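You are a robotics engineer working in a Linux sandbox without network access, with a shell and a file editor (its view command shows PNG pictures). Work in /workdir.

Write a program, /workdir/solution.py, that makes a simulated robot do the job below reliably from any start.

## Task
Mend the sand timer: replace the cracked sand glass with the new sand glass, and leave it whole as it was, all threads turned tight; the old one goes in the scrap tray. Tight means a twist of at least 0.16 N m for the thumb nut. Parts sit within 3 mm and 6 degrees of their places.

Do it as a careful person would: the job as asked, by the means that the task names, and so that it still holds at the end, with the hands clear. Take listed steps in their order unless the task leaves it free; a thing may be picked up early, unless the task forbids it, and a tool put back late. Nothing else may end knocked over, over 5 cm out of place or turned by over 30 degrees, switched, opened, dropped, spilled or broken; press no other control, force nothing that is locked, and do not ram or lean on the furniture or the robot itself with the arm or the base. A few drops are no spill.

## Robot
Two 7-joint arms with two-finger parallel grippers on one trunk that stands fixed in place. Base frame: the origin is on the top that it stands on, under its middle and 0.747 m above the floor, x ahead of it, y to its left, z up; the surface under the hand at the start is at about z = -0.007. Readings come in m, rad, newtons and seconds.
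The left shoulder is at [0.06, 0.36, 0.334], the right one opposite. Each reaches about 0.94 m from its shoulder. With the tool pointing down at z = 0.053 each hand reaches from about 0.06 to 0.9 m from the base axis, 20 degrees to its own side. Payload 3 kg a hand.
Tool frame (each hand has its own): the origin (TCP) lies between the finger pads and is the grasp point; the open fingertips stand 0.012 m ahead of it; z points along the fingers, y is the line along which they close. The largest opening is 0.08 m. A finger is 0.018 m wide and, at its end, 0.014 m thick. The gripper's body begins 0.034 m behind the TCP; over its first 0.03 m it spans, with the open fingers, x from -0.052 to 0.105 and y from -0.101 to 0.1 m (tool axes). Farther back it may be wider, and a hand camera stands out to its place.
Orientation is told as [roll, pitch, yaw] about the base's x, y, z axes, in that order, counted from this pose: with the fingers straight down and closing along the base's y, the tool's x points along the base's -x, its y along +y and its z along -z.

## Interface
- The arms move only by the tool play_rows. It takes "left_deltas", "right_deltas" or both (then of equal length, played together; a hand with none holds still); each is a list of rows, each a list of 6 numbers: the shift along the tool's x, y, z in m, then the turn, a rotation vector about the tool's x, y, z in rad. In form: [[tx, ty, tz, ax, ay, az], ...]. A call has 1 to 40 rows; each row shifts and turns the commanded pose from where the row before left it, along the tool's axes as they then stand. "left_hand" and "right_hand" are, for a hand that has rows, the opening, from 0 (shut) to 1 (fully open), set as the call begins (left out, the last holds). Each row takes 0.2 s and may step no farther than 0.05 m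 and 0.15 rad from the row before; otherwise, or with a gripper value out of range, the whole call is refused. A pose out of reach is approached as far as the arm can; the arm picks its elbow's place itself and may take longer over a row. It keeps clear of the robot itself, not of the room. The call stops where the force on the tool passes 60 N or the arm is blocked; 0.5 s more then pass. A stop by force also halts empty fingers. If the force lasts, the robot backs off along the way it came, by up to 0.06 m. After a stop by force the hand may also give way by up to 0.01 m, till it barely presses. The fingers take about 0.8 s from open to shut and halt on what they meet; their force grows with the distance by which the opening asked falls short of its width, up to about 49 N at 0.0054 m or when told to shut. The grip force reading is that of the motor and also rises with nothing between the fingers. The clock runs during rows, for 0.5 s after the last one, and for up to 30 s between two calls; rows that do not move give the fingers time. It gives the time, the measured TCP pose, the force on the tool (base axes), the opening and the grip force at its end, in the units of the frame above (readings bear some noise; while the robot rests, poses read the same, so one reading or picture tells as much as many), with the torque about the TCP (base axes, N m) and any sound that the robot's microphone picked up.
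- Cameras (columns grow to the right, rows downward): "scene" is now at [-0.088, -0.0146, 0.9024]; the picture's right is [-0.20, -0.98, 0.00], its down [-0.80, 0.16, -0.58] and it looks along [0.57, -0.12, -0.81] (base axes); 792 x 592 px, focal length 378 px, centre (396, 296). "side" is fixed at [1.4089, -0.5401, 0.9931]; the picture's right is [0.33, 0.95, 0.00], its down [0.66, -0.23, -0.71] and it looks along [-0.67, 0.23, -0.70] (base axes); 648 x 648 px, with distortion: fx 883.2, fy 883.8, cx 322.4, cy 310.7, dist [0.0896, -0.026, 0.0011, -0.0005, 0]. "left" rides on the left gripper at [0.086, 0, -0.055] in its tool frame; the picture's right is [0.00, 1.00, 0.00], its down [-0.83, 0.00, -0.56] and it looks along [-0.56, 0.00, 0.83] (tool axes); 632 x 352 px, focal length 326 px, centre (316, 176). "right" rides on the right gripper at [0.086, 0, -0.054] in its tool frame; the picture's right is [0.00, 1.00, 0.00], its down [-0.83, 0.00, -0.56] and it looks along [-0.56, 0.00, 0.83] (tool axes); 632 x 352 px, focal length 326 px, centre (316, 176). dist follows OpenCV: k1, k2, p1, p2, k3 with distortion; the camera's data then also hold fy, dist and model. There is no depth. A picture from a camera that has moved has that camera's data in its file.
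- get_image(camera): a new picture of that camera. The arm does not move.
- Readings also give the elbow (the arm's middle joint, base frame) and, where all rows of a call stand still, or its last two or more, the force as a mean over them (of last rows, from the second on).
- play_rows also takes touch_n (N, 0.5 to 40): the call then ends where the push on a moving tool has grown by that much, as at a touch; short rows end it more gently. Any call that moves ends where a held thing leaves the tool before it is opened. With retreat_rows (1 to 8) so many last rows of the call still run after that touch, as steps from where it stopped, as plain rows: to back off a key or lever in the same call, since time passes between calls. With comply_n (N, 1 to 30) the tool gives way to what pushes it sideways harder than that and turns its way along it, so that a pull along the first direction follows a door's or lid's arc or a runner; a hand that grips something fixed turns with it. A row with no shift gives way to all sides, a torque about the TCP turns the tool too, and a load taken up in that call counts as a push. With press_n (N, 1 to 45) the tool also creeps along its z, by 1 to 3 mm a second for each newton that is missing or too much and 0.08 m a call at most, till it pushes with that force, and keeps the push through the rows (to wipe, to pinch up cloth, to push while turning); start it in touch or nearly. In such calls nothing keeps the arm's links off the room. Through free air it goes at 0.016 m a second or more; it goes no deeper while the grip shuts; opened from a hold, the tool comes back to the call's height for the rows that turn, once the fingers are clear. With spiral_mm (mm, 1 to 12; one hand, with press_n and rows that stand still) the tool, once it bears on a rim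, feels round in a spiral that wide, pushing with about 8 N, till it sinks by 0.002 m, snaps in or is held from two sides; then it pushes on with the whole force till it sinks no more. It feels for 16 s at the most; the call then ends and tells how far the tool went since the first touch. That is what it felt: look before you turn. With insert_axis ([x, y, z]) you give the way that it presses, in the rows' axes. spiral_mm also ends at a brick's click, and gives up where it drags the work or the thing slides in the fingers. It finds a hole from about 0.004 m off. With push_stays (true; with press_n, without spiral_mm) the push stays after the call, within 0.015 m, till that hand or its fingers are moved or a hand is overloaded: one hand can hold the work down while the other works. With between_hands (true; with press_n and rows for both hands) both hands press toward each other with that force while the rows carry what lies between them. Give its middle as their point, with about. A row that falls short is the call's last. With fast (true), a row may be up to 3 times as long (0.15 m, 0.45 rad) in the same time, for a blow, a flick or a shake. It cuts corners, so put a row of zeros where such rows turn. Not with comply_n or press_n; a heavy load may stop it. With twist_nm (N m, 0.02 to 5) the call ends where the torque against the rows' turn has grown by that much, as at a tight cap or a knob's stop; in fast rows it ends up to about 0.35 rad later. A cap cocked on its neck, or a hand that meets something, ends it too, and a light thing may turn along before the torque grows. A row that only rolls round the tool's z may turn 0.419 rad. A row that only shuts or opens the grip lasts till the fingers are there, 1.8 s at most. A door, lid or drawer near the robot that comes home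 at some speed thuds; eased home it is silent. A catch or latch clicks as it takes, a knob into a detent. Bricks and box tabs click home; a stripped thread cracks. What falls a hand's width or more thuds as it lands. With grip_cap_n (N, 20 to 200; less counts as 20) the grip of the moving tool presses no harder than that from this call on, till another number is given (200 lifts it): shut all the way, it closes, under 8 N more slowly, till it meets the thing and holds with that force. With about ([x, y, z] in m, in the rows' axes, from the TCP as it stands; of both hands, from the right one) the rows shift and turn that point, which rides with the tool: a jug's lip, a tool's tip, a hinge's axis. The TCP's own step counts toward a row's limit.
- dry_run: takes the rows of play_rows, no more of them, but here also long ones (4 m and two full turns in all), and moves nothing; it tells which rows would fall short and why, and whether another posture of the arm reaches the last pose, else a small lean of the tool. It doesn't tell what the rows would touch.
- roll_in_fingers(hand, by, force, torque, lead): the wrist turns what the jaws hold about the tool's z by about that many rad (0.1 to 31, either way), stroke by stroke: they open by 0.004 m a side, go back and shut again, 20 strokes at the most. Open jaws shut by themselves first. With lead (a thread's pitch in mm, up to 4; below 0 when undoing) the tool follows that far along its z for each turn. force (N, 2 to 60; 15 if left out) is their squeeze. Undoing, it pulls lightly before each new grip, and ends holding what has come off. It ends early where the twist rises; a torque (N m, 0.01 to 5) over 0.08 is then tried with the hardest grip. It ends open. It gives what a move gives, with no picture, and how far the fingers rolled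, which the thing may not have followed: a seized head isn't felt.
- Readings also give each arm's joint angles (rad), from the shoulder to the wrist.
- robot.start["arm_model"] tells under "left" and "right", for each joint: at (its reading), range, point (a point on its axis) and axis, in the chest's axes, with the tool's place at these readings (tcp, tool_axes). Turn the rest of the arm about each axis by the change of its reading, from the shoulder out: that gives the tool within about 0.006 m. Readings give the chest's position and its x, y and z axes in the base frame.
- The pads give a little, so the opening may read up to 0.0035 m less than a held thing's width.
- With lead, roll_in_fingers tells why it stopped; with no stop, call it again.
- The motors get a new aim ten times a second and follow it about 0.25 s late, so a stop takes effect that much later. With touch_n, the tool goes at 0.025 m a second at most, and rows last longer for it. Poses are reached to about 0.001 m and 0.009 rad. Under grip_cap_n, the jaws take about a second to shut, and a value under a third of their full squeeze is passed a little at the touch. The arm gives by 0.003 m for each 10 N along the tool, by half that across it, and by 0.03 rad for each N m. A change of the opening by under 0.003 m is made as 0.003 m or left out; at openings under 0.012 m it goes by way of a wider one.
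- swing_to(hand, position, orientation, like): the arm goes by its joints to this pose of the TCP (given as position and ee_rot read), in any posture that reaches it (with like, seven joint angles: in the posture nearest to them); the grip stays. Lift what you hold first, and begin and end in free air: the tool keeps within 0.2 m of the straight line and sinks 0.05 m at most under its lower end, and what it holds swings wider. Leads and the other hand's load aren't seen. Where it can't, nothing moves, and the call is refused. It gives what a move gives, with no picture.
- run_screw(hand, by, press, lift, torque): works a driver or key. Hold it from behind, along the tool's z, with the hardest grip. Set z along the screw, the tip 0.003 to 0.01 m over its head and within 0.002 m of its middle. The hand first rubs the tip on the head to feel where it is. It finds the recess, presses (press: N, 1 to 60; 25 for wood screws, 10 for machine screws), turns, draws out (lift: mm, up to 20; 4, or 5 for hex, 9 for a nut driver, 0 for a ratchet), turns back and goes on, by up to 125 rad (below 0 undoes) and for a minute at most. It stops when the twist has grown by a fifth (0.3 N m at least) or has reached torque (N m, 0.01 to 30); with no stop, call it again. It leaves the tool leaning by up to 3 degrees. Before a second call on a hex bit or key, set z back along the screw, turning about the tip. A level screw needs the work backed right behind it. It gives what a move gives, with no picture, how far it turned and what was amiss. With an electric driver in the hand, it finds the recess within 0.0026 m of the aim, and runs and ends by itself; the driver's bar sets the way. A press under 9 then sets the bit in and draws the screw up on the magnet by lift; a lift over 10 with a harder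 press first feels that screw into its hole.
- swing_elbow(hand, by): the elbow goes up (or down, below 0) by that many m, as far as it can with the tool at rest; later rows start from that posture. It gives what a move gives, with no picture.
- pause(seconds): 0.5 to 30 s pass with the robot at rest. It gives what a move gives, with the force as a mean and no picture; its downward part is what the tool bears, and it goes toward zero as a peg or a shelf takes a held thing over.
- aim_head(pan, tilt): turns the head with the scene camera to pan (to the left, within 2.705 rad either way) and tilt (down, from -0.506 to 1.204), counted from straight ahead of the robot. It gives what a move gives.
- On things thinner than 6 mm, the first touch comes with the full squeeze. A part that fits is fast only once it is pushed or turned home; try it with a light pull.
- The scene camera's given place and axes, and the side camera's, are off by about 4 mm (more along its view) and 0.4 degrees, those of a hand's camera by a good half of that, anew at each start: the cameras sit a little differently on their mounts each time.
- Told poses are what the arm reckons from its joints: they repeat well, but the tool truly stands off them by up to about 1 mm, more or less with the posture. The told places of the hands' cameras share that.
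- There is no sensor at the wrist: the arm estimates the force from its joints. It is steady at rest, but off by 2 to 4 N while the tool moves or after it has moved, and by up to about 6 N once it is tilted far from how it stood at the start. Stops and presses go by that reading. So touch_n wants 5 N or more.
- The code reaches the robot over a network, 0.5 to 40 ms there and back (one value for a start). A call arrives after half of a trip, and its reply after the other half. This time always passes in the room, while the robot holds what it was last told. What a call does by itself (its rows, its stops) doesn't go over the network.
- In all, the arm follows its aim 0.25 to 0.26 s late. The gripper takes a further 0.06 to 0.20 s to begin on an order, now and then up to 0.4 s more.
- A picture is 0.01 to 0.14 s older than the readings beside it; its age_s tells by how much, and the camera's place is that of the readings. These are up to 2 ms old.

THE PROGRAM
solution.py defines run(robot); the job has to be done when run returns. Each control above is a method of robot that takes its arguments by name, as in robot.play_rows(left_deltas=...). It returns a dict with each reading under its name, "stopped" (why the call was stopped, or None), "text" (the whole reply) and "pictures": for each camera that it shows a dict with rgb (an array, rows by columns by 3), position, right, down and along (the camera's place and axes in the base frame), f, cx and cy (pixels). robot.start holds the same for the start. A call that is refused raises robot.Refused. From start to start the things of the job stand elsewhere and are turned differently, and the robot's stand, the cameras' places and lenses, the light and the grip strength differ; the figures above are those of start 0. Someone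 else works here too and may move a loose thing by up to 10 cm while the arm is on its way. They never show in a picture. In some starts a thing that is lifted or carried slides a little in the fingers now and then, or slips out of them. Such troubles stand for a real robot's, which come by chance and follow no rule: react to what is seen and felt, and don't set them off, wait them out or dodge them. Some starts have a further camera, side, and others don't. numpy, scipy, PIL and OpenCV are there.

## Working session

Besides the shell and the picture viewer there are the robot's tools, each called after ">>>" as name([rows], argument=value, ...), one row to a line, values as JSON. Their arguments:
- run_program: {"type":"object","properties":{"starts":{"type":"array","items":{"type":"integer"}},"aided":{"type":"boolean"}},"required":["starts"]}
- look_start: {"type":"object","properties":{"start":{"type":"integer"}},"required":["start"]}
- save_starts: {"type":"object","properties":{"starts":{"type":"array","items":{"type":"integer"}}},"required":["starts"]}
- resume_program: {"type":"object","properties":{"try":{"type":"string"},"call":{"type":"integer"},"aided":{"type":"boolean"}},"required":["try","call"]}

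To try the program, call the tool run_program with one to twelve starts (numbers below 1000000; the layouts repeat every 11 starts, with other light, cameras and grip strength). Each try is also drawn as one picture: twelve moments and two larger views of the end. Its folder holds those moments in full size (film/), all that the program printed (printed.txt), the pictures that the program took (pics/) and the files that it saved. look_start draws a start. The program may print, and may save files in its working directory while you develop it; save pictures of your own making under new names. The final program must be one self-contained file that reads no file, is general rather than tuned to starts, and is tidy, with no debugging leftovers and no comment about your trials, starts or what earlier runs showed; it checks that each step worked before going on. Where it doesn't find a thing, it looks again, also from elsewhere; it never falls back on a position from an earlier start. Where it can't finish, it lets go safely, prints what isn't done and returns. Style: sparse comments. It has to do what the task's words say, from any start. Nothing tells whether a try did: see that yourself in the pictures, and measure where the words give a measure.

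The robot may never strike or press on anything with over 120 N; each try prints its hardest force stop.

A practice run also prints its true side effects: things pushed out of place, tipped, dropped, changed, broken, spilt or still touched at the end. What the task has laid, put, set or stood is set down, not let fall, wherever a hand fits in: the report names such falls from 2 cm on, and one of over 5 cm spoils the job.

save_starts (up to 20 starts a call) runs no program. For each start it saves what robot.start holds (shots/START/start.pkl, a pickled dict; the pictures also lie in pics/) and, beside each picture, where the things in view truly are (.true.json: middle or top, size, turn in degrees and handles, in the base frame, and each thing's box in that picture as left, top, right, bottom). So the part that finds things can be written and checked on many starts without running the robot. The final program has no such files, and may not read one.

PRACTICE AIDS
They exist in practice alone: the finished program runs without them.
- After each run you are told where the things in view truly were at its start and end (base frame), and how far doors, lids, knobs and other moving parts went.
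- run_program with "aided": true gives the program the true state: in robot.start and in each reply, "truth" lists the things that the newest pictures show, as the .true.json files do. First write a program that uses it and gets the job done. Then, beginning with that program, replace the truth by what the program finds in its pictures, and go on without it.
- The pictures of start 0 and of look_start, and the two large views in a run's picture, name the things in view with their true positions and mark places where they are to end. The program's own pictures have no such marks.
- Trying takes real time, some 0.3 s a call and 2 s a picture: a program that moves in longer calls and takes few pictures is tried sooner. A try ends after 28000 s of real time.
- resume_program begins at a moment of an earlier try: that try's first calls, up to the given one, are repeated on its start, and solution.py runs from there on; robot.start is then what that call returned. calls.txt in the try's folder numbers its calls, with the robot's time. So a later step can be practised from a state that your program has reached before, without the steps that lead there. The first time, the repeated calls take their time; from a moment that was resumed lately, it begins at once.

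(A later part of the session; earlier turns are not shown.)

```bash
cd /workdir && cat src/i_main.py src/g_nuts.py
```

```text
    # -------- all of it

    def back_off(self):
        arm = self.arm
        arm.ease()
        if not arm.load and arm.read("gripper_force") > 5:
            arm.jaws(arm.read("opening") + 0.007)
        arm.shift(arm.aim.R[:, 2] * np.clip(self.bench.z + 0.33 - arm.pose.p[2], 0, 0.045), 6)
        if arm.crowded(arm.pose.p):
            arm.shift(0.06 * unit(np.r_[arm.pose.p[:2] - arm.shoulder * [1, -1], 0]), 4)
        arm.square_elbow()

    def persist(self, step, *args):
        """Do a step; after a mishap, get clear and go at it again."""
        trouble = None
        for _ in range(7):
            try:
                if trouble and self.arm:
                    self.back_off()
                return step(*args)
            except Dropped:
                arm, part = self.arm, self.arm.load
                part.pose, arm.load = arm.pose @ arm.held, None
                trouble = part.doubt("slipped out of the fingers")
            except (Trouble, self.robot.Refused) as mishap:
                trouble = mishap
            print(f"Mishap: {trouble}")
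        raise Stuck(trouble)

    def carry(self, part, put, to):
        if part.astray:
            self.recover(part)
        if self.arm.load is not part:
            self.use(self.where(part).p, to.pose.p, part=part)
            self.take(part)
        put(part)

    def discard(self):
        """Bring the cracked glass to the scrap tray, or see that it is still there."""
        old = self.old
        if old.astray:
            self.recover(old)
        elif self.scrapped() and old.pose.tilt < 0.3:
            self.use(old.pose.p)
            self.travel(self.raised(self.arm.twisted(old.pose.p, self.arm.sign * 0.8) @ upright([-0.06, 0, 0.24])))
            if not self.recognise(self.look(), old, 0.008):
                raise old.doubt("isn't seen in the tray")
        if not self.scrapped():
            self.carry(old, self.scrap, self.tray)

    def mend(self):
        frame = self.frame
        self.survey()
        self.persist(self.use, frame.pose.p, self.tray.pose.p)
        self.home, main = frame.pose, self.arm
        for nut in self.nuts:
            self.persist(self.steadied, nut, self.loosen, 1)
        self.persist(self.switch_to, main)
        for part in self.nuts + [self.plate, self.cup]:
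            self.persist(self.carry, part, self.park, frame)
        self.persist(self.discard)
        for part in (self.new, self.cup, self.plate):
            self.persist(self.carry, part, self.fit, frame)
        for nut in self.nuts:
            self.persist(self.screw_on, nut)
        for nut in reversed(self.nuts):
            self.persist(self.steadied, nut, self.tighten, -1)
        self.persist(self.turn_timer, self.home.yaw)
        self.persist(self.discard)

    def unload(self):
        """Set down what is still held; if there is no other room, where it was taken from."""
        arm = self.arm
        if arm:
            self.back_off()
        if arm and arm.load:
            try:
                self.lay_down(arm.load)
            except Stuck:
                self.release(arm.load.pose @ arm.held.inverse())

    def leave(self):
        for arm in self.arms:
            self.retire(arm)

    def undone(self):
        return ([] if self.scrapped() and not self.old.astray else ["the cracked glass isn't in the scrap tray"]) + [
            f"the {part.name} isn't in its place" for part in (self.new, self.cup, self.plate) if part not in self.fitted] + [
            f"the {nut.name} isn't felt to be tight" for nut in self.nuts if self.twists.get(nut, 0) < TIGHT]


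def run(robot):
    job = Job(robot)
    for stage in (job.mend, lambda: job.persist(job.unload), lambda: job.persist(job.leave)):
        try:
            stage()
        except (Stuck, Trouble, robot.Refused) as trouble:
            print(f"Stopped: {trouble}")
    print("Not done: " + "; ".join(job.undone()) if job.undone() else "The sand timer is mended.")

    # -------- the nuts

    def at_nut(self, nut, twist, above=0.0):
        return self.arm.twisted(self.where(nut).apply(UP * (nut.grip + above)), twist)

    def inward(self, nut):
        return -unit(self.frame.pose.R @ (nut.seat * FLAT))

    def nut_rise(self, nut, views):
        """How high a nut stands over its seat in two crossed views."""
        pose, shifts = self.where(nut), np.outer(np.arange(-16, 17) * 2.5e-4, UP)
        pose = Pose(pose.p + shifts[sum(view.scan(NUT, pose, shifts, 2.0) for view in views).argmax()], pose.R)
        pose = refine(views, NUT, pose, [5e-4, 5e-4, 0.002, 0, 0, 0])[0]
        if max(view.score(NUT, pose) for view in views) < 0.7 * nut.sure:
            raise nut.doubt("isn't seen on its stud")
        return self.frame.pose.local(pose.p)[2] - NUT_Z

    def reach_nut(self, nut, twist):
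        arm = self.arm
        arm.jaws(nut.opening)
        views = self.pinpoint(self.frame, lambda: self.at_nut(nut, twist, 0.045))
        rise = self.nut_rise(nut, views)
        if abs(rise - self.fitted[nut]) > 0.0008:
            self.fitted[nut] = max(rise, 0.0)
        arm.move(self.at_nut(nut, twist, 0.02), 0.015, 0.001)
        if arm.lower(self.at_nut(nut, twist)) > 0.002:
            raise Trouble(f"the fingers don't go round the {nut.name}")

    def follow(self, part, views):
        """Find the timer again round the part that is between the fingers; returns how far it has swung."""
        before, axis = self.frame.pose, part.seat * FLAT
        rough, fine = (moved(self.model(self.frame, flag), -axis) for flag in (True, False))
        pivot = np.r_[self.arm.pose.p[:2], before.p[2]]
        for span in (0.7, math.pi):
            turns = [turn_z(before.yaw + a) for a in np.arange(-span, span, 0.05)]
            poses = [refine(views, rough, pose, [0.002, 0.002, 0.001, 0, 0, 0.05])[0]
                     for view in views for _, pose in search(view, rough, pivot, 0.003, turns, keep=3)[:1]]
            score, pose = max(((np.mean([v.score(rough, pose) for v in views]), pose) for pose in poses), key=FIRST)
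            if score > self.frame.sure:
                pose = refine(views, fine, Pose(np.r_[pose.p[:2], pivot[2]], pose.R), [0.001, 0.001, 0, 0, 0, 0.02])[0]
                self.frame.pose = pose @ upright(-axis)
                return wrap(pose.yaw - before.yaw)
        raise Trouble("the timer is lost from sight")

    def pinch(self, nut):
        if abs(self.arm.jaws(0.0) - nut.width) > 0.004:
            raise Trouble(f"the {nut.name} can't be gripped")

    def grip_nut(self, nut):
        """A light push down and toward the middle keeps all three feet on the table, so the timer doesn't swing."""
        arm = self.arm
        arm.move(upright(self.at_nut(nut, 0).p, arm.aim.yaw), 0.005)
        self.pinch(nut)
        arm.shift(0.0008 * self.inward(nut) - 0.0016 * UP)

    def turn_nut(self, nut, angle, **options):
        stopped = self.arm.roll(angle, UP * angle / TURN * PITCH, **options)
        if stopped:
            raise Trouble(f"the {nut.name} doesn't turn: {stopped}")
        self.fitted[nut] = float(np.clip(self.fitted[nut] + angle / TURN * PITCH, 0, THREAD))

    def free_nut(self, nut):
        """Open the fingers till the nut stands midway between them; returns that picture."""
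        arm = self.arm
        for _ in range(4):
            arm.jaws(nut.opening)
            view = self.look()
            if abs(self.offset(view, nut, upright(np.r_[arm.pose.p[:2], self.where(nut).p[2]]))[1]) < 0.0019:
                return view
            arm.jaws(nut.width - 0.001)
        raise Trouble(f"the {nut.name} clings to the fingers")

    def regrip(self, nut, twist):
        """Let a nut go and wind the wrist back; returns the timer's swing and the nut's height as they are seen."""
        arm = self.arm
        arm.shift((arm.pose.p - arm.aim.p) * FLAT)
        views = [self.free_nut(nut)]
        arm.wind(twist, UP * (self.at_nut(nut, 0).p[2] - arm.pose.p[2]))
        views.append(self.look())
        return self.follow(nut, views), self.nut_rise(nut, views)

    def unscrew(self, nut):
        """Run a nut up its stud and lift it off. Strokes are short until the timer is seen not to swing along."""
        self.reach_nut(nut, -Arm.TWIST)
        if self.fitted[nut] > THREAD - 0.0008 and self.lift_nut(nut):
            return
        left, angle, swung = THREAD - self.fitted[nut] + 0.5 * PITCH, TURN / 12, 0.0
        for _ in range(24):
            self.grip_nut(nut)
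            self.turn_nut(nut, angle)
            swing, rise = self.regrip(nut, -Arm.TWIST)
            left = max(left - (angle - swing) / TURN * PITCH, THREAD - rise - 0.0008)
            if left < 0 and self.lift_nut(nut):
                return
            angle, swung = (STROKE, swung) if abs(swing) < 0.15 else (TURN / 12, swung + abs(swing))
            if swung > 0.9:
                break
        raise Trouble(f"the {nut.name} doesn't come off")

    def lift_nut(self, nut):
        """Lift a nut a little, and on if the timer is felt and seen to stay behind."""
        arm, plate = self.arm, self.where(self.plate)
        arm.move(upright(self.at_nut(nut, 0).p, arm.aim.yaw), 0.005, 0.0007)
        if not self.grasp(nut):
            return False
        rise, height = self.fitted.pop(nut), arm.aim.p[2]
        if arm.heft():
            score, seen = search(self.look(), DISC, plate.p, 0.004, rises=np.arange(-2, 14) * 0.001)[0]
            if score > 0.8 * self.plate.sure and seen.p[2] < plate.p[2] + 0.004:
                arm.shift(UP * 0.022, 4)
                return True
        arm.shift(UP * (height - 0.002 - arm.aim.p[2]), 5)
        self.fitted[nut], arm.load = rise, None
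        self.regrip(nut, -Arm.TWIST)
        return False

    def start_nut(self, nut):
        """Set the held nut on its stud, feeling round if it lands on the tip, and give it its first turn."""
        arm, frame = self.arm, self.frame
        self.pinpoint(frame, lambda: arm.twisted(frame.pose.apply(nut.seat + UP * (0.035 + nut.grip)), Arm.TWIST))
        self.gauge()
        hand = upright(frame.pose.apply(nut.seat + UP * THREAD), arm.aim.yaw + arm.held.yaw) @ arm.held.inverse()
        for start in [UP * 0.007, *ring(0.0012, 0.007, 6)]:
            arm.move(Pose(hand.p + start, hand.R), 0.01, 0.0005)
            short = arm.lower(hand.nudged([0, 0, -0.003, 0, 0, 0]))
            if short < 0.0055:
                break
        else:
            raise nut.doubt("doesn't go onto its stud")
        if short < 0.001:
            raise Trouble(f"the {nut.name} doesn't meet its stud")
        arm.shift(0.0006 * self.inward(nut) - 0.0008 * UP)
        self.fitted[nut], arm.load = THREAD, None
        self.turn_nut(nut, -STROKE, about=arm.held.p)
        self.regrip(nut, Arm.TWIST)

    def screw_on(self, nut):
        """Run a nut down its stud to just short of its seat."""
        if nut in self.fitted and not nut.astray:
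            self.reach_nut(nut, Arm.TWIST)
        else:
            self.carry(nut, self.start_nut, self.frame)
        for count in range(14):
            flats = min(math.floor(12 * self.fitted[nut] / PITCH - 1.5), 9)
            if flats <= 0:
                return self.arm.shift(UP * 0.045, 3)
            self.grip_nut(nut)
            self.turn_nut(nut, -flats * TURN / 12)
            swing, rise = self.regrip(nut, Arm.TWIST)
            self.fitted[nut] -= swing / TURN * PITCH
            self.fitted[nut] = float(np.clip(self.fitted[nut], rise - 0.0012, rise + 0.0012))
            if swing < -0.3 and rise < 2 * PITCH:
                self.fitted[nut] = 0.0
            if count > 2 and rise > THREAD - PITCH:
                break
        self.arm.shift(UP * 0.045, 3)
        self.unscrew(nut)
        raise Trouble(f"the {nut.name} doesn't run down its thread")

    # -------- with both hands

    def turn_timer(self, yaw):
        """Lift the timer a little by its knob and set it down turned, in the place where it first stood."""
        arm, frame = self.arm, self.frame

        def missing():
            return wrap(yaw - frame.pose.yaw)

        def station():
            poses = [frame.pose @ upright(UP * (frame.grip + 0.047), k * TURN / 6) for k in range(6)]
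            poses = [pose for pose in poses if abs(arm.twist(pose)) < Arm.TWIST]
            return min(poses, key=lambda pose: abs(arm.twist(pose) + missing() / 2))

        for _ in range(4):
            if abs(missing()) < 0.06 and np.linalg.norm((self.home.p - frame.pose.p) * FLAT) < 0.012:
                return
            arm.jaws(frame.opening)
            self.pinpoint(frame, station)
            hand = upright(frame.pose.apply(UP * frame.grip), arm.aim.yaw)
            arm.move(hand.nudged([0, 0, 0.02, 0, 0, 0]), 0.015, 0.0007)
            if arm.lower(hand) > 0.002 or not self.grasp(frame):
                raise Trouble("the timer's knob can't be gripped")
            angle, by = missing(), (self.home.p - frame.pose.p) * FLAT
            try:
                arm.shift(UP * 0.01, 4)
                arm.roll(angle, by, rate=0.12)
                arm.lower(hand)
            except Dropped:
                raise Trouble("the timer slipped out of the fingers") from None
            finally:
                pose, arm.load = arm.pose @ arm.held, None
                frame.pose = upright(np.r_[pose.p[:2], frame.pose.p[2]], pose.yaw)
            arm.jaws(frame.opening)
            self.follow(self.plate, [self.look()])
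            arm.shift(UP * 0.045, 3)
        raise Trouble("the timer can't be turned")

    def beside(self, timer, nut, heading, back=0.0):
        """The helping hand's pose with its fingers on both sides of a nut; it leans away from the working hand."""
        return (upright(timer.apply(nut.seat + UP * self.fitted[nut]), heading)
                @ Pose(np.array([-0.004 - back, 0, 0.019 + back / 3]), LEANING))

    def stance(self, nut):
        """Which arm steadies the timer for a nut, at which other nut, and how the timer has to stand for that."""
        options = []
        for helper, worker in (self.arms, self.arms[::-1]):
            other = self.nuts[(self.nuts.index(nut) - helper.sign) % 3]
            slant = math.atan2(*(nut.seat - other.seat)[1::-1])
            for angle in (0.95, 0.7, 1.2, 0.45):
                heading = helper.bearing(self.home.p) - helper.sign * angle
                timer = upright(self.home.p, heading - slant)
                room = min(self.clearance(self.beside(timer, other, heading, back), self.frame, helper, 0.035)
                           for back in (0, 0.03, 0.06, 0.13))
                cost = (100 * max(0.015 - room, 0) + 10 * max(worker.reach(timer.p) - 0.65, 0)
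                        + abs(angle - 0.95) + 0.1 * (worker is not self.arm))
                options.append((cost, worker, helper, other, slant, timer))
        return min(options, key=FIRST)[1:]

    def steadied(self, nut, work, sense):
        """The timer is too light to bear a twist, so the other hand steadies it at the next nut and feels the twist there."""
        worker, helper, other, slant, timer = self.stance(nut)
        frame = self.frame
        self.switch_to(worker)
        self.turn_timer(timer.yaw)
        self.reach_nut(nut, worker.twist(upright(self.where(nut).p, frame.pose.yaw + slant + (6 - sense) * TURN / 12)))
        heading = frame.pose.yaw + slant
        ready = self.beside(frame.pose, other, heading, 0.13)
        helper.jaws(0.04)
        if helper.aim.tilt < 0.5:
            self.travel(self.outside(helper, ready), helper)
        self.travel(ready, helper)
        try:
            helper.move(self.beside(frame.pose, other, heading, 0.025), 0.02, 0.001)
            helper.move(self.beside(frame.pose, other, heading), 0.005, 0.001)
            idle, lever = np.array(helper.read("ft_force")), sense * np.cross(frame.pose.R @ (nut.seat - other.seat), UP)
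            helper.jaws(other.width + 0.003)
            work(nut, lambda: float((helper.read("ft_force") - idle) @ lever))
        finally:
            helper.jaws(0.04)
            helper.move(ready, 0.02)
        worker.shift(UP * 0.045, 3)

    def loosen(self, nut, felt):
        """Undo a nut till felt(), the twist on it, is gone."""
        arm = self.arm
        start = arm.twist(arm.aim)
        for stroke in range(8):
            self.pinch(nut)
            self.turn_nut(nut, TURN / 6, rate=0.07)
            twist = felt()
            arm.jaws(nut.opening)
            if stroke and twist < TIGHT:
                return
            arm.wind(start)
        raise Trouble(f"the {nut.name} doesn't come loose")

    def tighten(self, nut, felt):
        """Turn a nut in short strokes till felt(), the twist on it, is twice what counts as tight.
        Less will do where the fingers slip on it stroke after stroke."""
        arm = self.arm
        start, most, slips = arm.twist(arm.aim), 0.0, 0
        for _ in range(28):
            self.pinch(nut)
            twist = 0.0
            while twist < 2 * TIGHT and start - arm.twist(arm.aim) < TURN / 6 - 0.01:
                self.turn_nut(nut, -TURN / (36 if max(twist, most) < 0.3 * TIGHT else 72))
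                twist = max(twist, felt())
            arm.jaws(nut.opening)
            most, slips = (max(most, twist), slips + 1) if twist > 0.6 * TIGHT else (0.0, 0)
            if most >= max(2.25 - 0.25 * slips, 1.1) * TIGHT or slips == 9:
                self.twists[nut], self.fitted[nut] = most, 0.0
                return
            arm.wind(start)
        raise Trouble(f"the {nut.name} doesn't get tight")
```

```bash
cd /workdir && cat src/h_fallen.py
```

```text
    # -------- parts that have fallen

    def look_round(self, p, height):
        """Pictures of a place from four sides."""
        self.use(p)
        arm, views = self.arm, []
        arm.jaws(Arm.SPAN)
        back = 0.27 * (self.bench.z + height - p[2])
        for twist in np.array([2.2, 0.8, -0.8, -2.2]) * math.copysign(1, arm.twist(arm.aim)):
            self.travel(self.raised(self.overlooking(arm.twisted(p, twist).apply(np.array([-back, 0, 0])), twist, height)))
            views.append(self.look())
        return views

    def others(self, part):
        """Points on everything else that is known to stand on the table."""
        things = [t for t in self.things if t is not part and self.where(t) is not None]
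        return np.concatenate([self.where(t).apply(t.skin) for t in things])

    def hunt(self, part, views, places, guesses=()):
        """The score and likeliest pose of a loose part, whichever way up; places are (middle, radius) of level areas."""
        middle = UP * part.height / 2
        solids, taken = moved(DISC if part is self.plate else part.solids, -middle), cKDTree(self.others(part))
        skin, compass = part.skin - middle, yaws(TURN, 0.2 if part.height > 0.1 else 0.53)

        def pulled(pose):
            for spread in (0.008, 0.004):
                pose = refine(views, solids, pose, [0.004, 0.004, spread, 0.2, 0.2, 0])[0]
            return pose

        def score(pose):
            scores = np.array([view.score(solids, pose) for view in views])
            if part in self.nuts or part is self.cup:
                zones = pose.p + ring(0.005), pose.apply(skin), pose.p + ring(part.radius + 0.008)
                core, whole, around = np.array([[view.yellowness(zone) for view in views] for zone in zones])
                scores += np.clip(core - around, 0, 0.3) - 0.1 - 2 * np.maximum(whole - core, 0) * (part is self.cup)
            shared = (taken.query(pose.apply(skin))[0] < 0.004).mean()
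            return np.sort(scores) @ [0, 0.2, 0.4, 0.4] - 3 * max(shared - 0.5, 0) - self.mistaken(part, pose @ upright(-middle))

        def evidence(pose):
            return sum((view.hits(solids, pose) - 0.25).sum() for view in views)

        found = [pulled(pose @ upright(middle)) for pose in guesses]
        for level, radius in places:
            for tilt in part.rests:
                lean = turn_y(math.radians(tilt))
                rest = level - UP * (skin @ lean[2]).min()
                turns, rises = ([R @ lean for R in compass], [0.003]) if tilt % 180 else ([lean], [0, 0.004, 0.008])
                poses = sweep(views, solids, rest, radius, turns, rises, views[0].camera.p[2] - rest[2], 0.4 if tilt else 0.18)[0]
                found += [pulled(pose) for _, pose in poses[:5]] or [Pose(rest, lean)]
        best = max(found, key=score)
        top = score(best)
        near = [pose for pose in found if np.linalg.norm(pose.p - best.p) < 0.02]
        if part in self.nuts:
            near += [pulled(Pose(best.p, R @ turn_y(math.pi / 2))) for R in compass]
        for _ in range(2):
            best = max(near, key=evidence)
            near += [pulled(best @ Pose(UP * k * part.height / 5 * (part.height < 0.1), turn_y(math.pi))) for k in (-1, 0, 1)]
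        return top, max(near, key=evidence) @ upright(-middle)

    def locate(self, part, radius):
        """Search in and round the place where a part was last, then make sure of it from nearer by."""
        last = self.where(part).apply(UP * part.height / 2) * FLAT + UP * self.bench.z
        part.pose = upright(last)
        self.fitted.pop(part, None)
        ledges = [(self.frame.pose.p + UP * z, 0.06) for z in part.ledges]
        around = (last + ring(0.2, count=6)).clip([0.28, -0.7, -1], [0.8, 0.7, 1])
        for centre, radius in [(last, radius)] + [(centre, 0.2) for centre in around]:
            score, pose = self.hunt(part, self.look_round(centre, 0.26), [(centre, radius)] + ledges * (radius > 0.1))
            if score > 0.8 * part.sure:
                skin = pose.apply(part.skin)
                level = np.r_[pose.apply(UP * part.height / 2)[:2], skin[:, 2].min()]
                views = self.look_round(level, skin[:, 2].max() + 0.11 - self.bench.z)
                score, pose = self.hunt(part, views, [(level - UP * 0.003, 0.015)], [pose])
                if score > 1.2 * part.sure:
                    return pose
        raise Stuck(f"the {part.name} is nowhere to be seen")

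    def seated(self, part):
        off = self.frame.pose.local(part.pose.apply(np.outer([0, part.grip], UP))) - part.seat
        if np.abs(off[:, :2]).max() < 0.004 and -0.003 < off[0, 2] < 0.012 and part.pose.tilt < 0.4:
            self.fitted[part] = off[0, 2] if off[0, 2] > 0.002 else 0.0
        return part in self.fitted

    def handy(self, part):
        """Whether a part stands upright where it can be taken in the usual way."""
        if part.pose.tilt * max(part.radius, part.height / 2) > 0.003:
            return False
        p = part.pose.p
        part.pose = upright(np.r_[p[:2], self.bench.z] if p[2] < self.bench.z + 0.002 else p)
        self.use(p, self.frame.pose.p, part=part)
        self.arm.jaws(max(part.opening, 0.035) + 0.003)
        return 0.28 < self.arm.reach(p) < 0.77 and self.margin(self.roomiest(p + UP * part.grip, ANY_HEADING, part), part) > 0

    def landings(self, part, held):
        """Hand poses over the table from which a held part comes to stand or lie, as (cost, pose, tilt), best first."""
        options, rests, sole = [], np.radians([0, -90, 90, 180]), 2 * part.solids[0].profile[1, 0]
        tipping = np.abs(np.abs(np.sin(rests)) * math.pi / 2 - math.atan2(sole, part.height)) - 0.07
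        for lean in np.radians(range(-50, 75, 5)):
            hand = Pose(np.zeros(3), turn_y(lean))
            load = hand @ held
            foot = load.apply(part.skin)[:, 2].min()
            low = min(foot, self.arm.fingertips(hand, 0)[:, 2].min(), hand.apply(Arm.PALM)[:, 2].min() - 0.003)
            if foot - low < 0.013:
                off = np.abs(wrap(math.atan2(load.R[0, 2], load.R[2, 2]) - rests)) / tipping
                costs = off + 3 * off ** 6 + [0, 2, 2.2, 5.5] + (0.3 if lean > 0 else 1) * lean ** 2 + 40 * (foot - low)
                stance = Pose(-np.r_[load.apply(UP * part.height / 2)[:2], low], hand.R)
                options += [(cost, stance, rest) for cost, rest in zip(costs, rests)]
        return sorted(options, key=FIRST)

    def awkwardness(self, part, cramped):
        """A measure of how awkward a pose of the hand at a part is; it is infinite where there is no room."""
        arm, others, hulls = self.arm, self.others(part), self.obstacles(part)
        floor = np.clip(part.pose.apply(part.skin)[:, 2].min(), self.bench.z, self.bench.z + 0.014)
        ground = self.bench.z + ndimage.minimum_filter(self.bench.heights, 1 + 2 * cramped)

        def penalty(hand, opening, width):
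            body = arm.body(hand)
            room = min(arm.room(hand, opening, width, others), body[:, 2].min() - floor,
                       4 * (arm.fingertips(hand, opening)[:, 2].min() - floor + 0.002),
                       (body[:, 2] - ground[self.bench.index(body)]).min() + 0.008,
                       self.bench.clearance(body[len(Arm.PALM):], hulls, 0.004))
            again = sum(np.linalg.norm(hand.p - old.p) < 0.01 and np.abs(hand.R - old.R).max() < 0.4 for old in self.missed)
            return math.inf if room < -0.001 else (600 * max(0.005 - room, 0) + 2 * again + 2.5 * (not arm.at_ease(hand))
                                                   + 0.5 * hand.tilt ** 2 + 0.05 * abs(arm.twist(hand)))

        return penalty

    def holds(self, part, cramped):
        """The ways to grip a part across its axis. Where it is cramped, the hand may stand off to one side
        with the jaws wide open, and a nut is round enough to be gripped as if it stood."""
        arm, penalty = self.arm, self.awkwardness(part, cramped)
        pose = Pose(part.pose.p, turn_z(math.atan2(*part.pose.R[1::-1, 2])) @ turn_y(part.pose.tilt))
        if cramped and part in self.nuts:
            pose = upright(pose.apply(UP * part.height / 2) - UP * part.height / 2)
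        found = []
        for height, width, slant in part.girths:
            opening = Arm.SPAN if cramped else width + 0.014
            sides = np.unique(np.array([-1, 0, 1]) * ((opening - width) / 2 - 0.005) * cramped)
            for pitch in np.radians(range(-slant, slant + 1, 5)):
                grip = Pose(UP * height, turn_y(pitch)) @ upright(UP * 0.006)
                hands = [(pose @ Pose(np.zeros(3), R) @ grip @ upright([0, y, 0]), y) for R in yaws(TURN, 0.262) for y in sides]
                hands = [(hand, y) for hand, y in hands if hand.tilt < 0.9 and abs(arm.twist(hand)) < Arm.TWIST + 0.25 * cramped]
                if hands and arm.room(grip, width + 0.003, width + 0.003, part.skin) > 0:
                    cost = self.landings(part, grip.inverse())[0][0]
                    found += [Hold(cost + penalty(hand, opening, -1 if y else width), hand, width, opening, grip.inverse())
                              for hand, y in hands]
        return found

    def approach(self, hand):
        """The nearest pose back along the hand's axis at which the arm is clear of everything."""
        for distance in np.arange(0.04, 0.3, 0.02):
            ready = hand @ upright(UP * distance)
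            if self.clearance(ready) > 0.01:
                break
        return ready

    def feasible(self, arms, options):
        """The first of options(), which begin with a cost and a hand pose, that one of the arms can get to."""
        for arm in arms:
            self.switch_to(arm)
            for option in sorted(options(), key=FIRST)[:200]:
                if option[0] < math.inf and arm.reaches(option[1]) and arm.reaches(self.approach(option[1])):
                    return option
        return None

    def reach_in(self, hand, opening):
        """Come to a pose along the hand's axis; returns the way back and whether the hand got there."""
        self.arm.jaws(opening)
        ready = self.approach(hand)
        self.travel(ready)
        return ready.p - hand.p, self.arm.lower(hand, hand.R[:, 2]) < 0.004

    def draw_out(self, back):
        self.arm.shift(back, math.ceil(np.linalg.norm(back) / 0.006))

    def pick_up(self, part, arms):
        """Try to take a part however it lies; false if there is no way to."""
        hold = self.feasible(arms, lambda: self.holds(part, False)) or self.feasible(arms, lambda: self.holds(part, True))
        if not hold:
            return False
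        arm, (back, there) = self.arm, self.reach_in(hold.hand, hold.opening)
        if there and abs(arm.jaws(0.0) - hold.width + 0.001) < 0.005:
            arm.load, arm.held = part, hold.held
            if not arm.heft(unit(back)):
                arm.shift(hold.hand.p - arm.aim.p, 5)
                arm.load = None
        if not arm.load:
            arm.jaws(hold.opening)
            self.missed.append(hold.hand)
        self.draw_out(back)
        return True

    def strokes(self, part, stroke):
        """Poses with the shut fingertips just over the far side of a part's back, as (cost, pose)."""
        skin, penalty, widest = part.pose.apply(part.skin), self.awkwardness(part, True), max(g[1] for g in part.girths)
        backs = [UP * height for height, width, _ in part.girths if width == widest and part.height > 0.1] or [UP * part.height / 2]
        turns = [side @ turn_y(lean) @ R for lean in np.arange(0.1, 0.95, 0.16) for side in yaws(TURN, 0.4) for R in yaws(TURN, 0.53)]
        found = []
        for back in part.pose.apply(np.array(backs)):
            top = np.r_[back[:2], skin[np.linalg.norm((skin - back) * FLAT, axis=1) < part.radius, 2].max()]
            hands = [Pose(top - stroke / 3 + R[:, 2] * Arm.TIP + UP * 0.005, R) for R in turns]
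            found += [(penalty(hand, 0, 0) + penalty(upright(stroke) @ hand, 0, 0), upright(UP * 0.005) @ hand)
                      for hand in hands if abs(self.arm.twist(hand)) < Arm.TWIST]
        return found

    def roll_out(self, part, arms):
        """Stroke a part away from whatever hems it in; false if there is no way to."""
        bench, middle = self.bench, part.pose.apply(UP * part.height / 2)
        off = (middle - np.r_[self.others(part), bench.cells[(bench.heights > 0) | (bench.edge == 0)]]) * FLAT
        stroke = unit(np.exp(-np.linalg.norm(off, axis=1) / 0.02) @ unit(off)) * min(part.radius, 0.025)
        choice = self.feasible(arms, lambda: self.strokes(part, stroke))
        if not choice:
            return False
        arm, hand, penalty = self.arm, choice[1], self.awkwardness(part, True)
        back, _ = self.reach_in(hand, 0.0)
        for _ in range(1 if middle[2] > bench.z + 0.1 else 4):
            end = Pose(np.r_[arm.aim.p[:2], hand.p[2]] + stroke, hand.R)
            if (bench.edge[bench.index(end.p)] < 0.03 or penalty(end, 0, 0) == math.inf
                    or arm.lower(Pose(hand.p - UP * 0.016, hand.R)) < 0.001):
                break
            arm.shift(stroke - UP * 0.001, 8, touch_n=15)
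            arm.shift(UP * 0.008)
            arm.shift(-stroke / 2)
        self.draw_out(back)
        return True

    @staticmethod
    def tipping(part, side):
        """Hand poses, from a flat part's middle, along which one finger of the wide-open jaws gets under its rim
        and tips it on edge; and those along which it is let down again from a leaning stand."""
        pivot, finger = np.array([0, -side * part.radius, 0]), upright([0, -side * Arm.SPAN / 2, Arm.TIP])
        up = [Pose(pivot + (2 * part.radius - under) * np.array([0, side * math.cos(angle), math.sin(angle)]),
                   turn_x(-side * np.clip(2.1 - 1.77 * angle, 0, 0.7))) @ finger
              for angle, under in zip(np.radians([4.7, 5.2, 15, 27, 39, 51, 63, 68]),
                                      np.array([-7, 7, 12, 14, 15, 16, 18, 26]) / 1000)]
        return up, [Pose(pivot, turn_x(-side * 0.35)) @ upright(-pivot) @ up[-1]] + up[4::-1]

    def turn_over(self, part, arms):
        """Tip the overturned plate on edge, grip its rim, and let it down on its other face; false if there is no way to."""
        foot = np.r_[part.pose.p[:2], max(part.pose.apply(part.skin)[:, 2].min() - 0.003, self.bench.z)]

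        def options():
            penalty, rising = self.awkwardness(part, True), part.pose.R[:, 2] * FLAT
            ways = [([Pose(foot, R) @ hand for hand in self.tipping(part, side)[0]], side) for side in (1, -1) for R in yaws(TURN)]
            return [(sum(penalty(hand, Arm.SPAN, Arm.SPAN) for hand in up) - 300 * (up[0].p - foot) @ rising, up[0], up, side)
                    for up, side in ways
                    if abs(self.arm.twist(up[0])) < Arm.TWIST and (up[0].p - foot) @ rising > -0.003 and self.arm.reaches(up[-1])]

        choice = part is self.plate and part.pose.tilt > 2 and self.feasible(arms, options)
        if not choice:
            return False
        arm, (_, _, up, side) = self.arm, choice
        down = self.tipping(part, -side)[1]
        spot = self.free_place(part, self.obstacles(part), [down[0], down[-1]])
        if not spot:
            return False
        self.missed.append(up[0])
        if self.reach_in(up[0], Arm.SPAN)[1]:
            for hand in up[1:]:
                arm.move(hand, 0.006)
            if 0.006 < arm.jaws(0.0) < 0.014:
                arm.load, arm.held = part, Pose(UP * (part.radius - up[-1].p[2] + foot[2]), turn_x(-side * math.pi / 2))
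                self.travel((spot @ down[0]).nudged([0, 0, 0.04, 0, 0, 0]))
                arm.lower(spot @ down[0])
                part.pose, arm.load = spot, None
                arm.jaws(Arm.SPAN)
                for hand in down[1:]:
                    arm.move(spot @ hand, 0.006)
        arm.jaws(Arm.SPAN)
        self.draw_out(arm.aim.R[:, 2] * 0.06)
        return True

    def lay_down(self, part):
        """Set a part down in a roomy place: upright if the hold on it allows, else lying ready for a hold that does."""
        arm, plans = self.arm, []
        for cost, stance, tilt in self.landings(part, arm.held):
            lying = 1 < abs(tilt) < 2
            plans.append((cost + 0.5, [stance], lying))
            if lying:
                across = Pose(np.array([-part.height / 4, 0, 0.025]), turn_y(-0.35))
                plans.append((cost, [stance, upright([0, 0, 0], math.pi * (tilt > 0)) @ across], lying))
        for cost, stances, lying in sorted(plans, key=FIRST):
            spot = cost < 8 and self.free_place(part, self.obstacles(self.board if lying else None), stances, lying)
            if spot:
                break
        else:
            raise Stuck(f"there is no room for the {part.name}")
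        try:
            self.release(spot @ stances[0])
        except Trouble:
            self.bench.avoid(spot.p)
            raise

    def release(self, hand):
        arm, part = self.arm, self.arm.load
        self.travel(Pose(hand.p + UP * 0.045, hand.R))
        if arm.lower(Pose(hand.p - UP * 0.004, hand.R)) > 0.012 + part.height / 2:
            raise Trouble(f"the {part.name} doesn't come down on the table")
        part.pose, arm.load = arm.pose @ arm.held, None
        arm.jaws(arm.read("opening") + 0.016)
        arm.shift(UP * 0.06, 6)

    def recover(self, part):
        """Find a part that has gone astray, and bring it to stand where it can be taken; the arms take turns at it."""
        misses = len(self.missed)
        for attempt in range(9):
            radius = 0.06 if self.arm.load else 0.2
            if self.arm.load:
                self.lay_down(part)
            part.pose = self.locate(part, radius)
            if part is self.old and part.pose.R[:, 2] @ turn_z(self.arm.bearing(part.pose.p)) @ [-0.2, 0, 1] < 0:
                part.pose = part.pose @ Pose(UP * part.height, turn_y(math.pi))
            if (part is self.old and self.scrapped()) or self.seated(part) or self.handy(part):
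                part.astray = False
                return
            self.use(part.pose.p)
            arms = sorted(self.arms, key=lambda arm: arm is self.arm, reverse=attempt % 4 < 2)
            ways = [self.turn_over, self.pick_up, self.roll_out]
            if len(self.missed) > misses and part.pose.p[2] < self.bench.z + 0.06 and part is not self.plate:
                ways.reverse()
            misses = len(self.missed)
            if not any(way(part, arms) for way in ways):
                raise Stuck(f"the {part.name} can't be reached as it lies")
        raise Stuck(f"the {part.name} can't be set upright")
```

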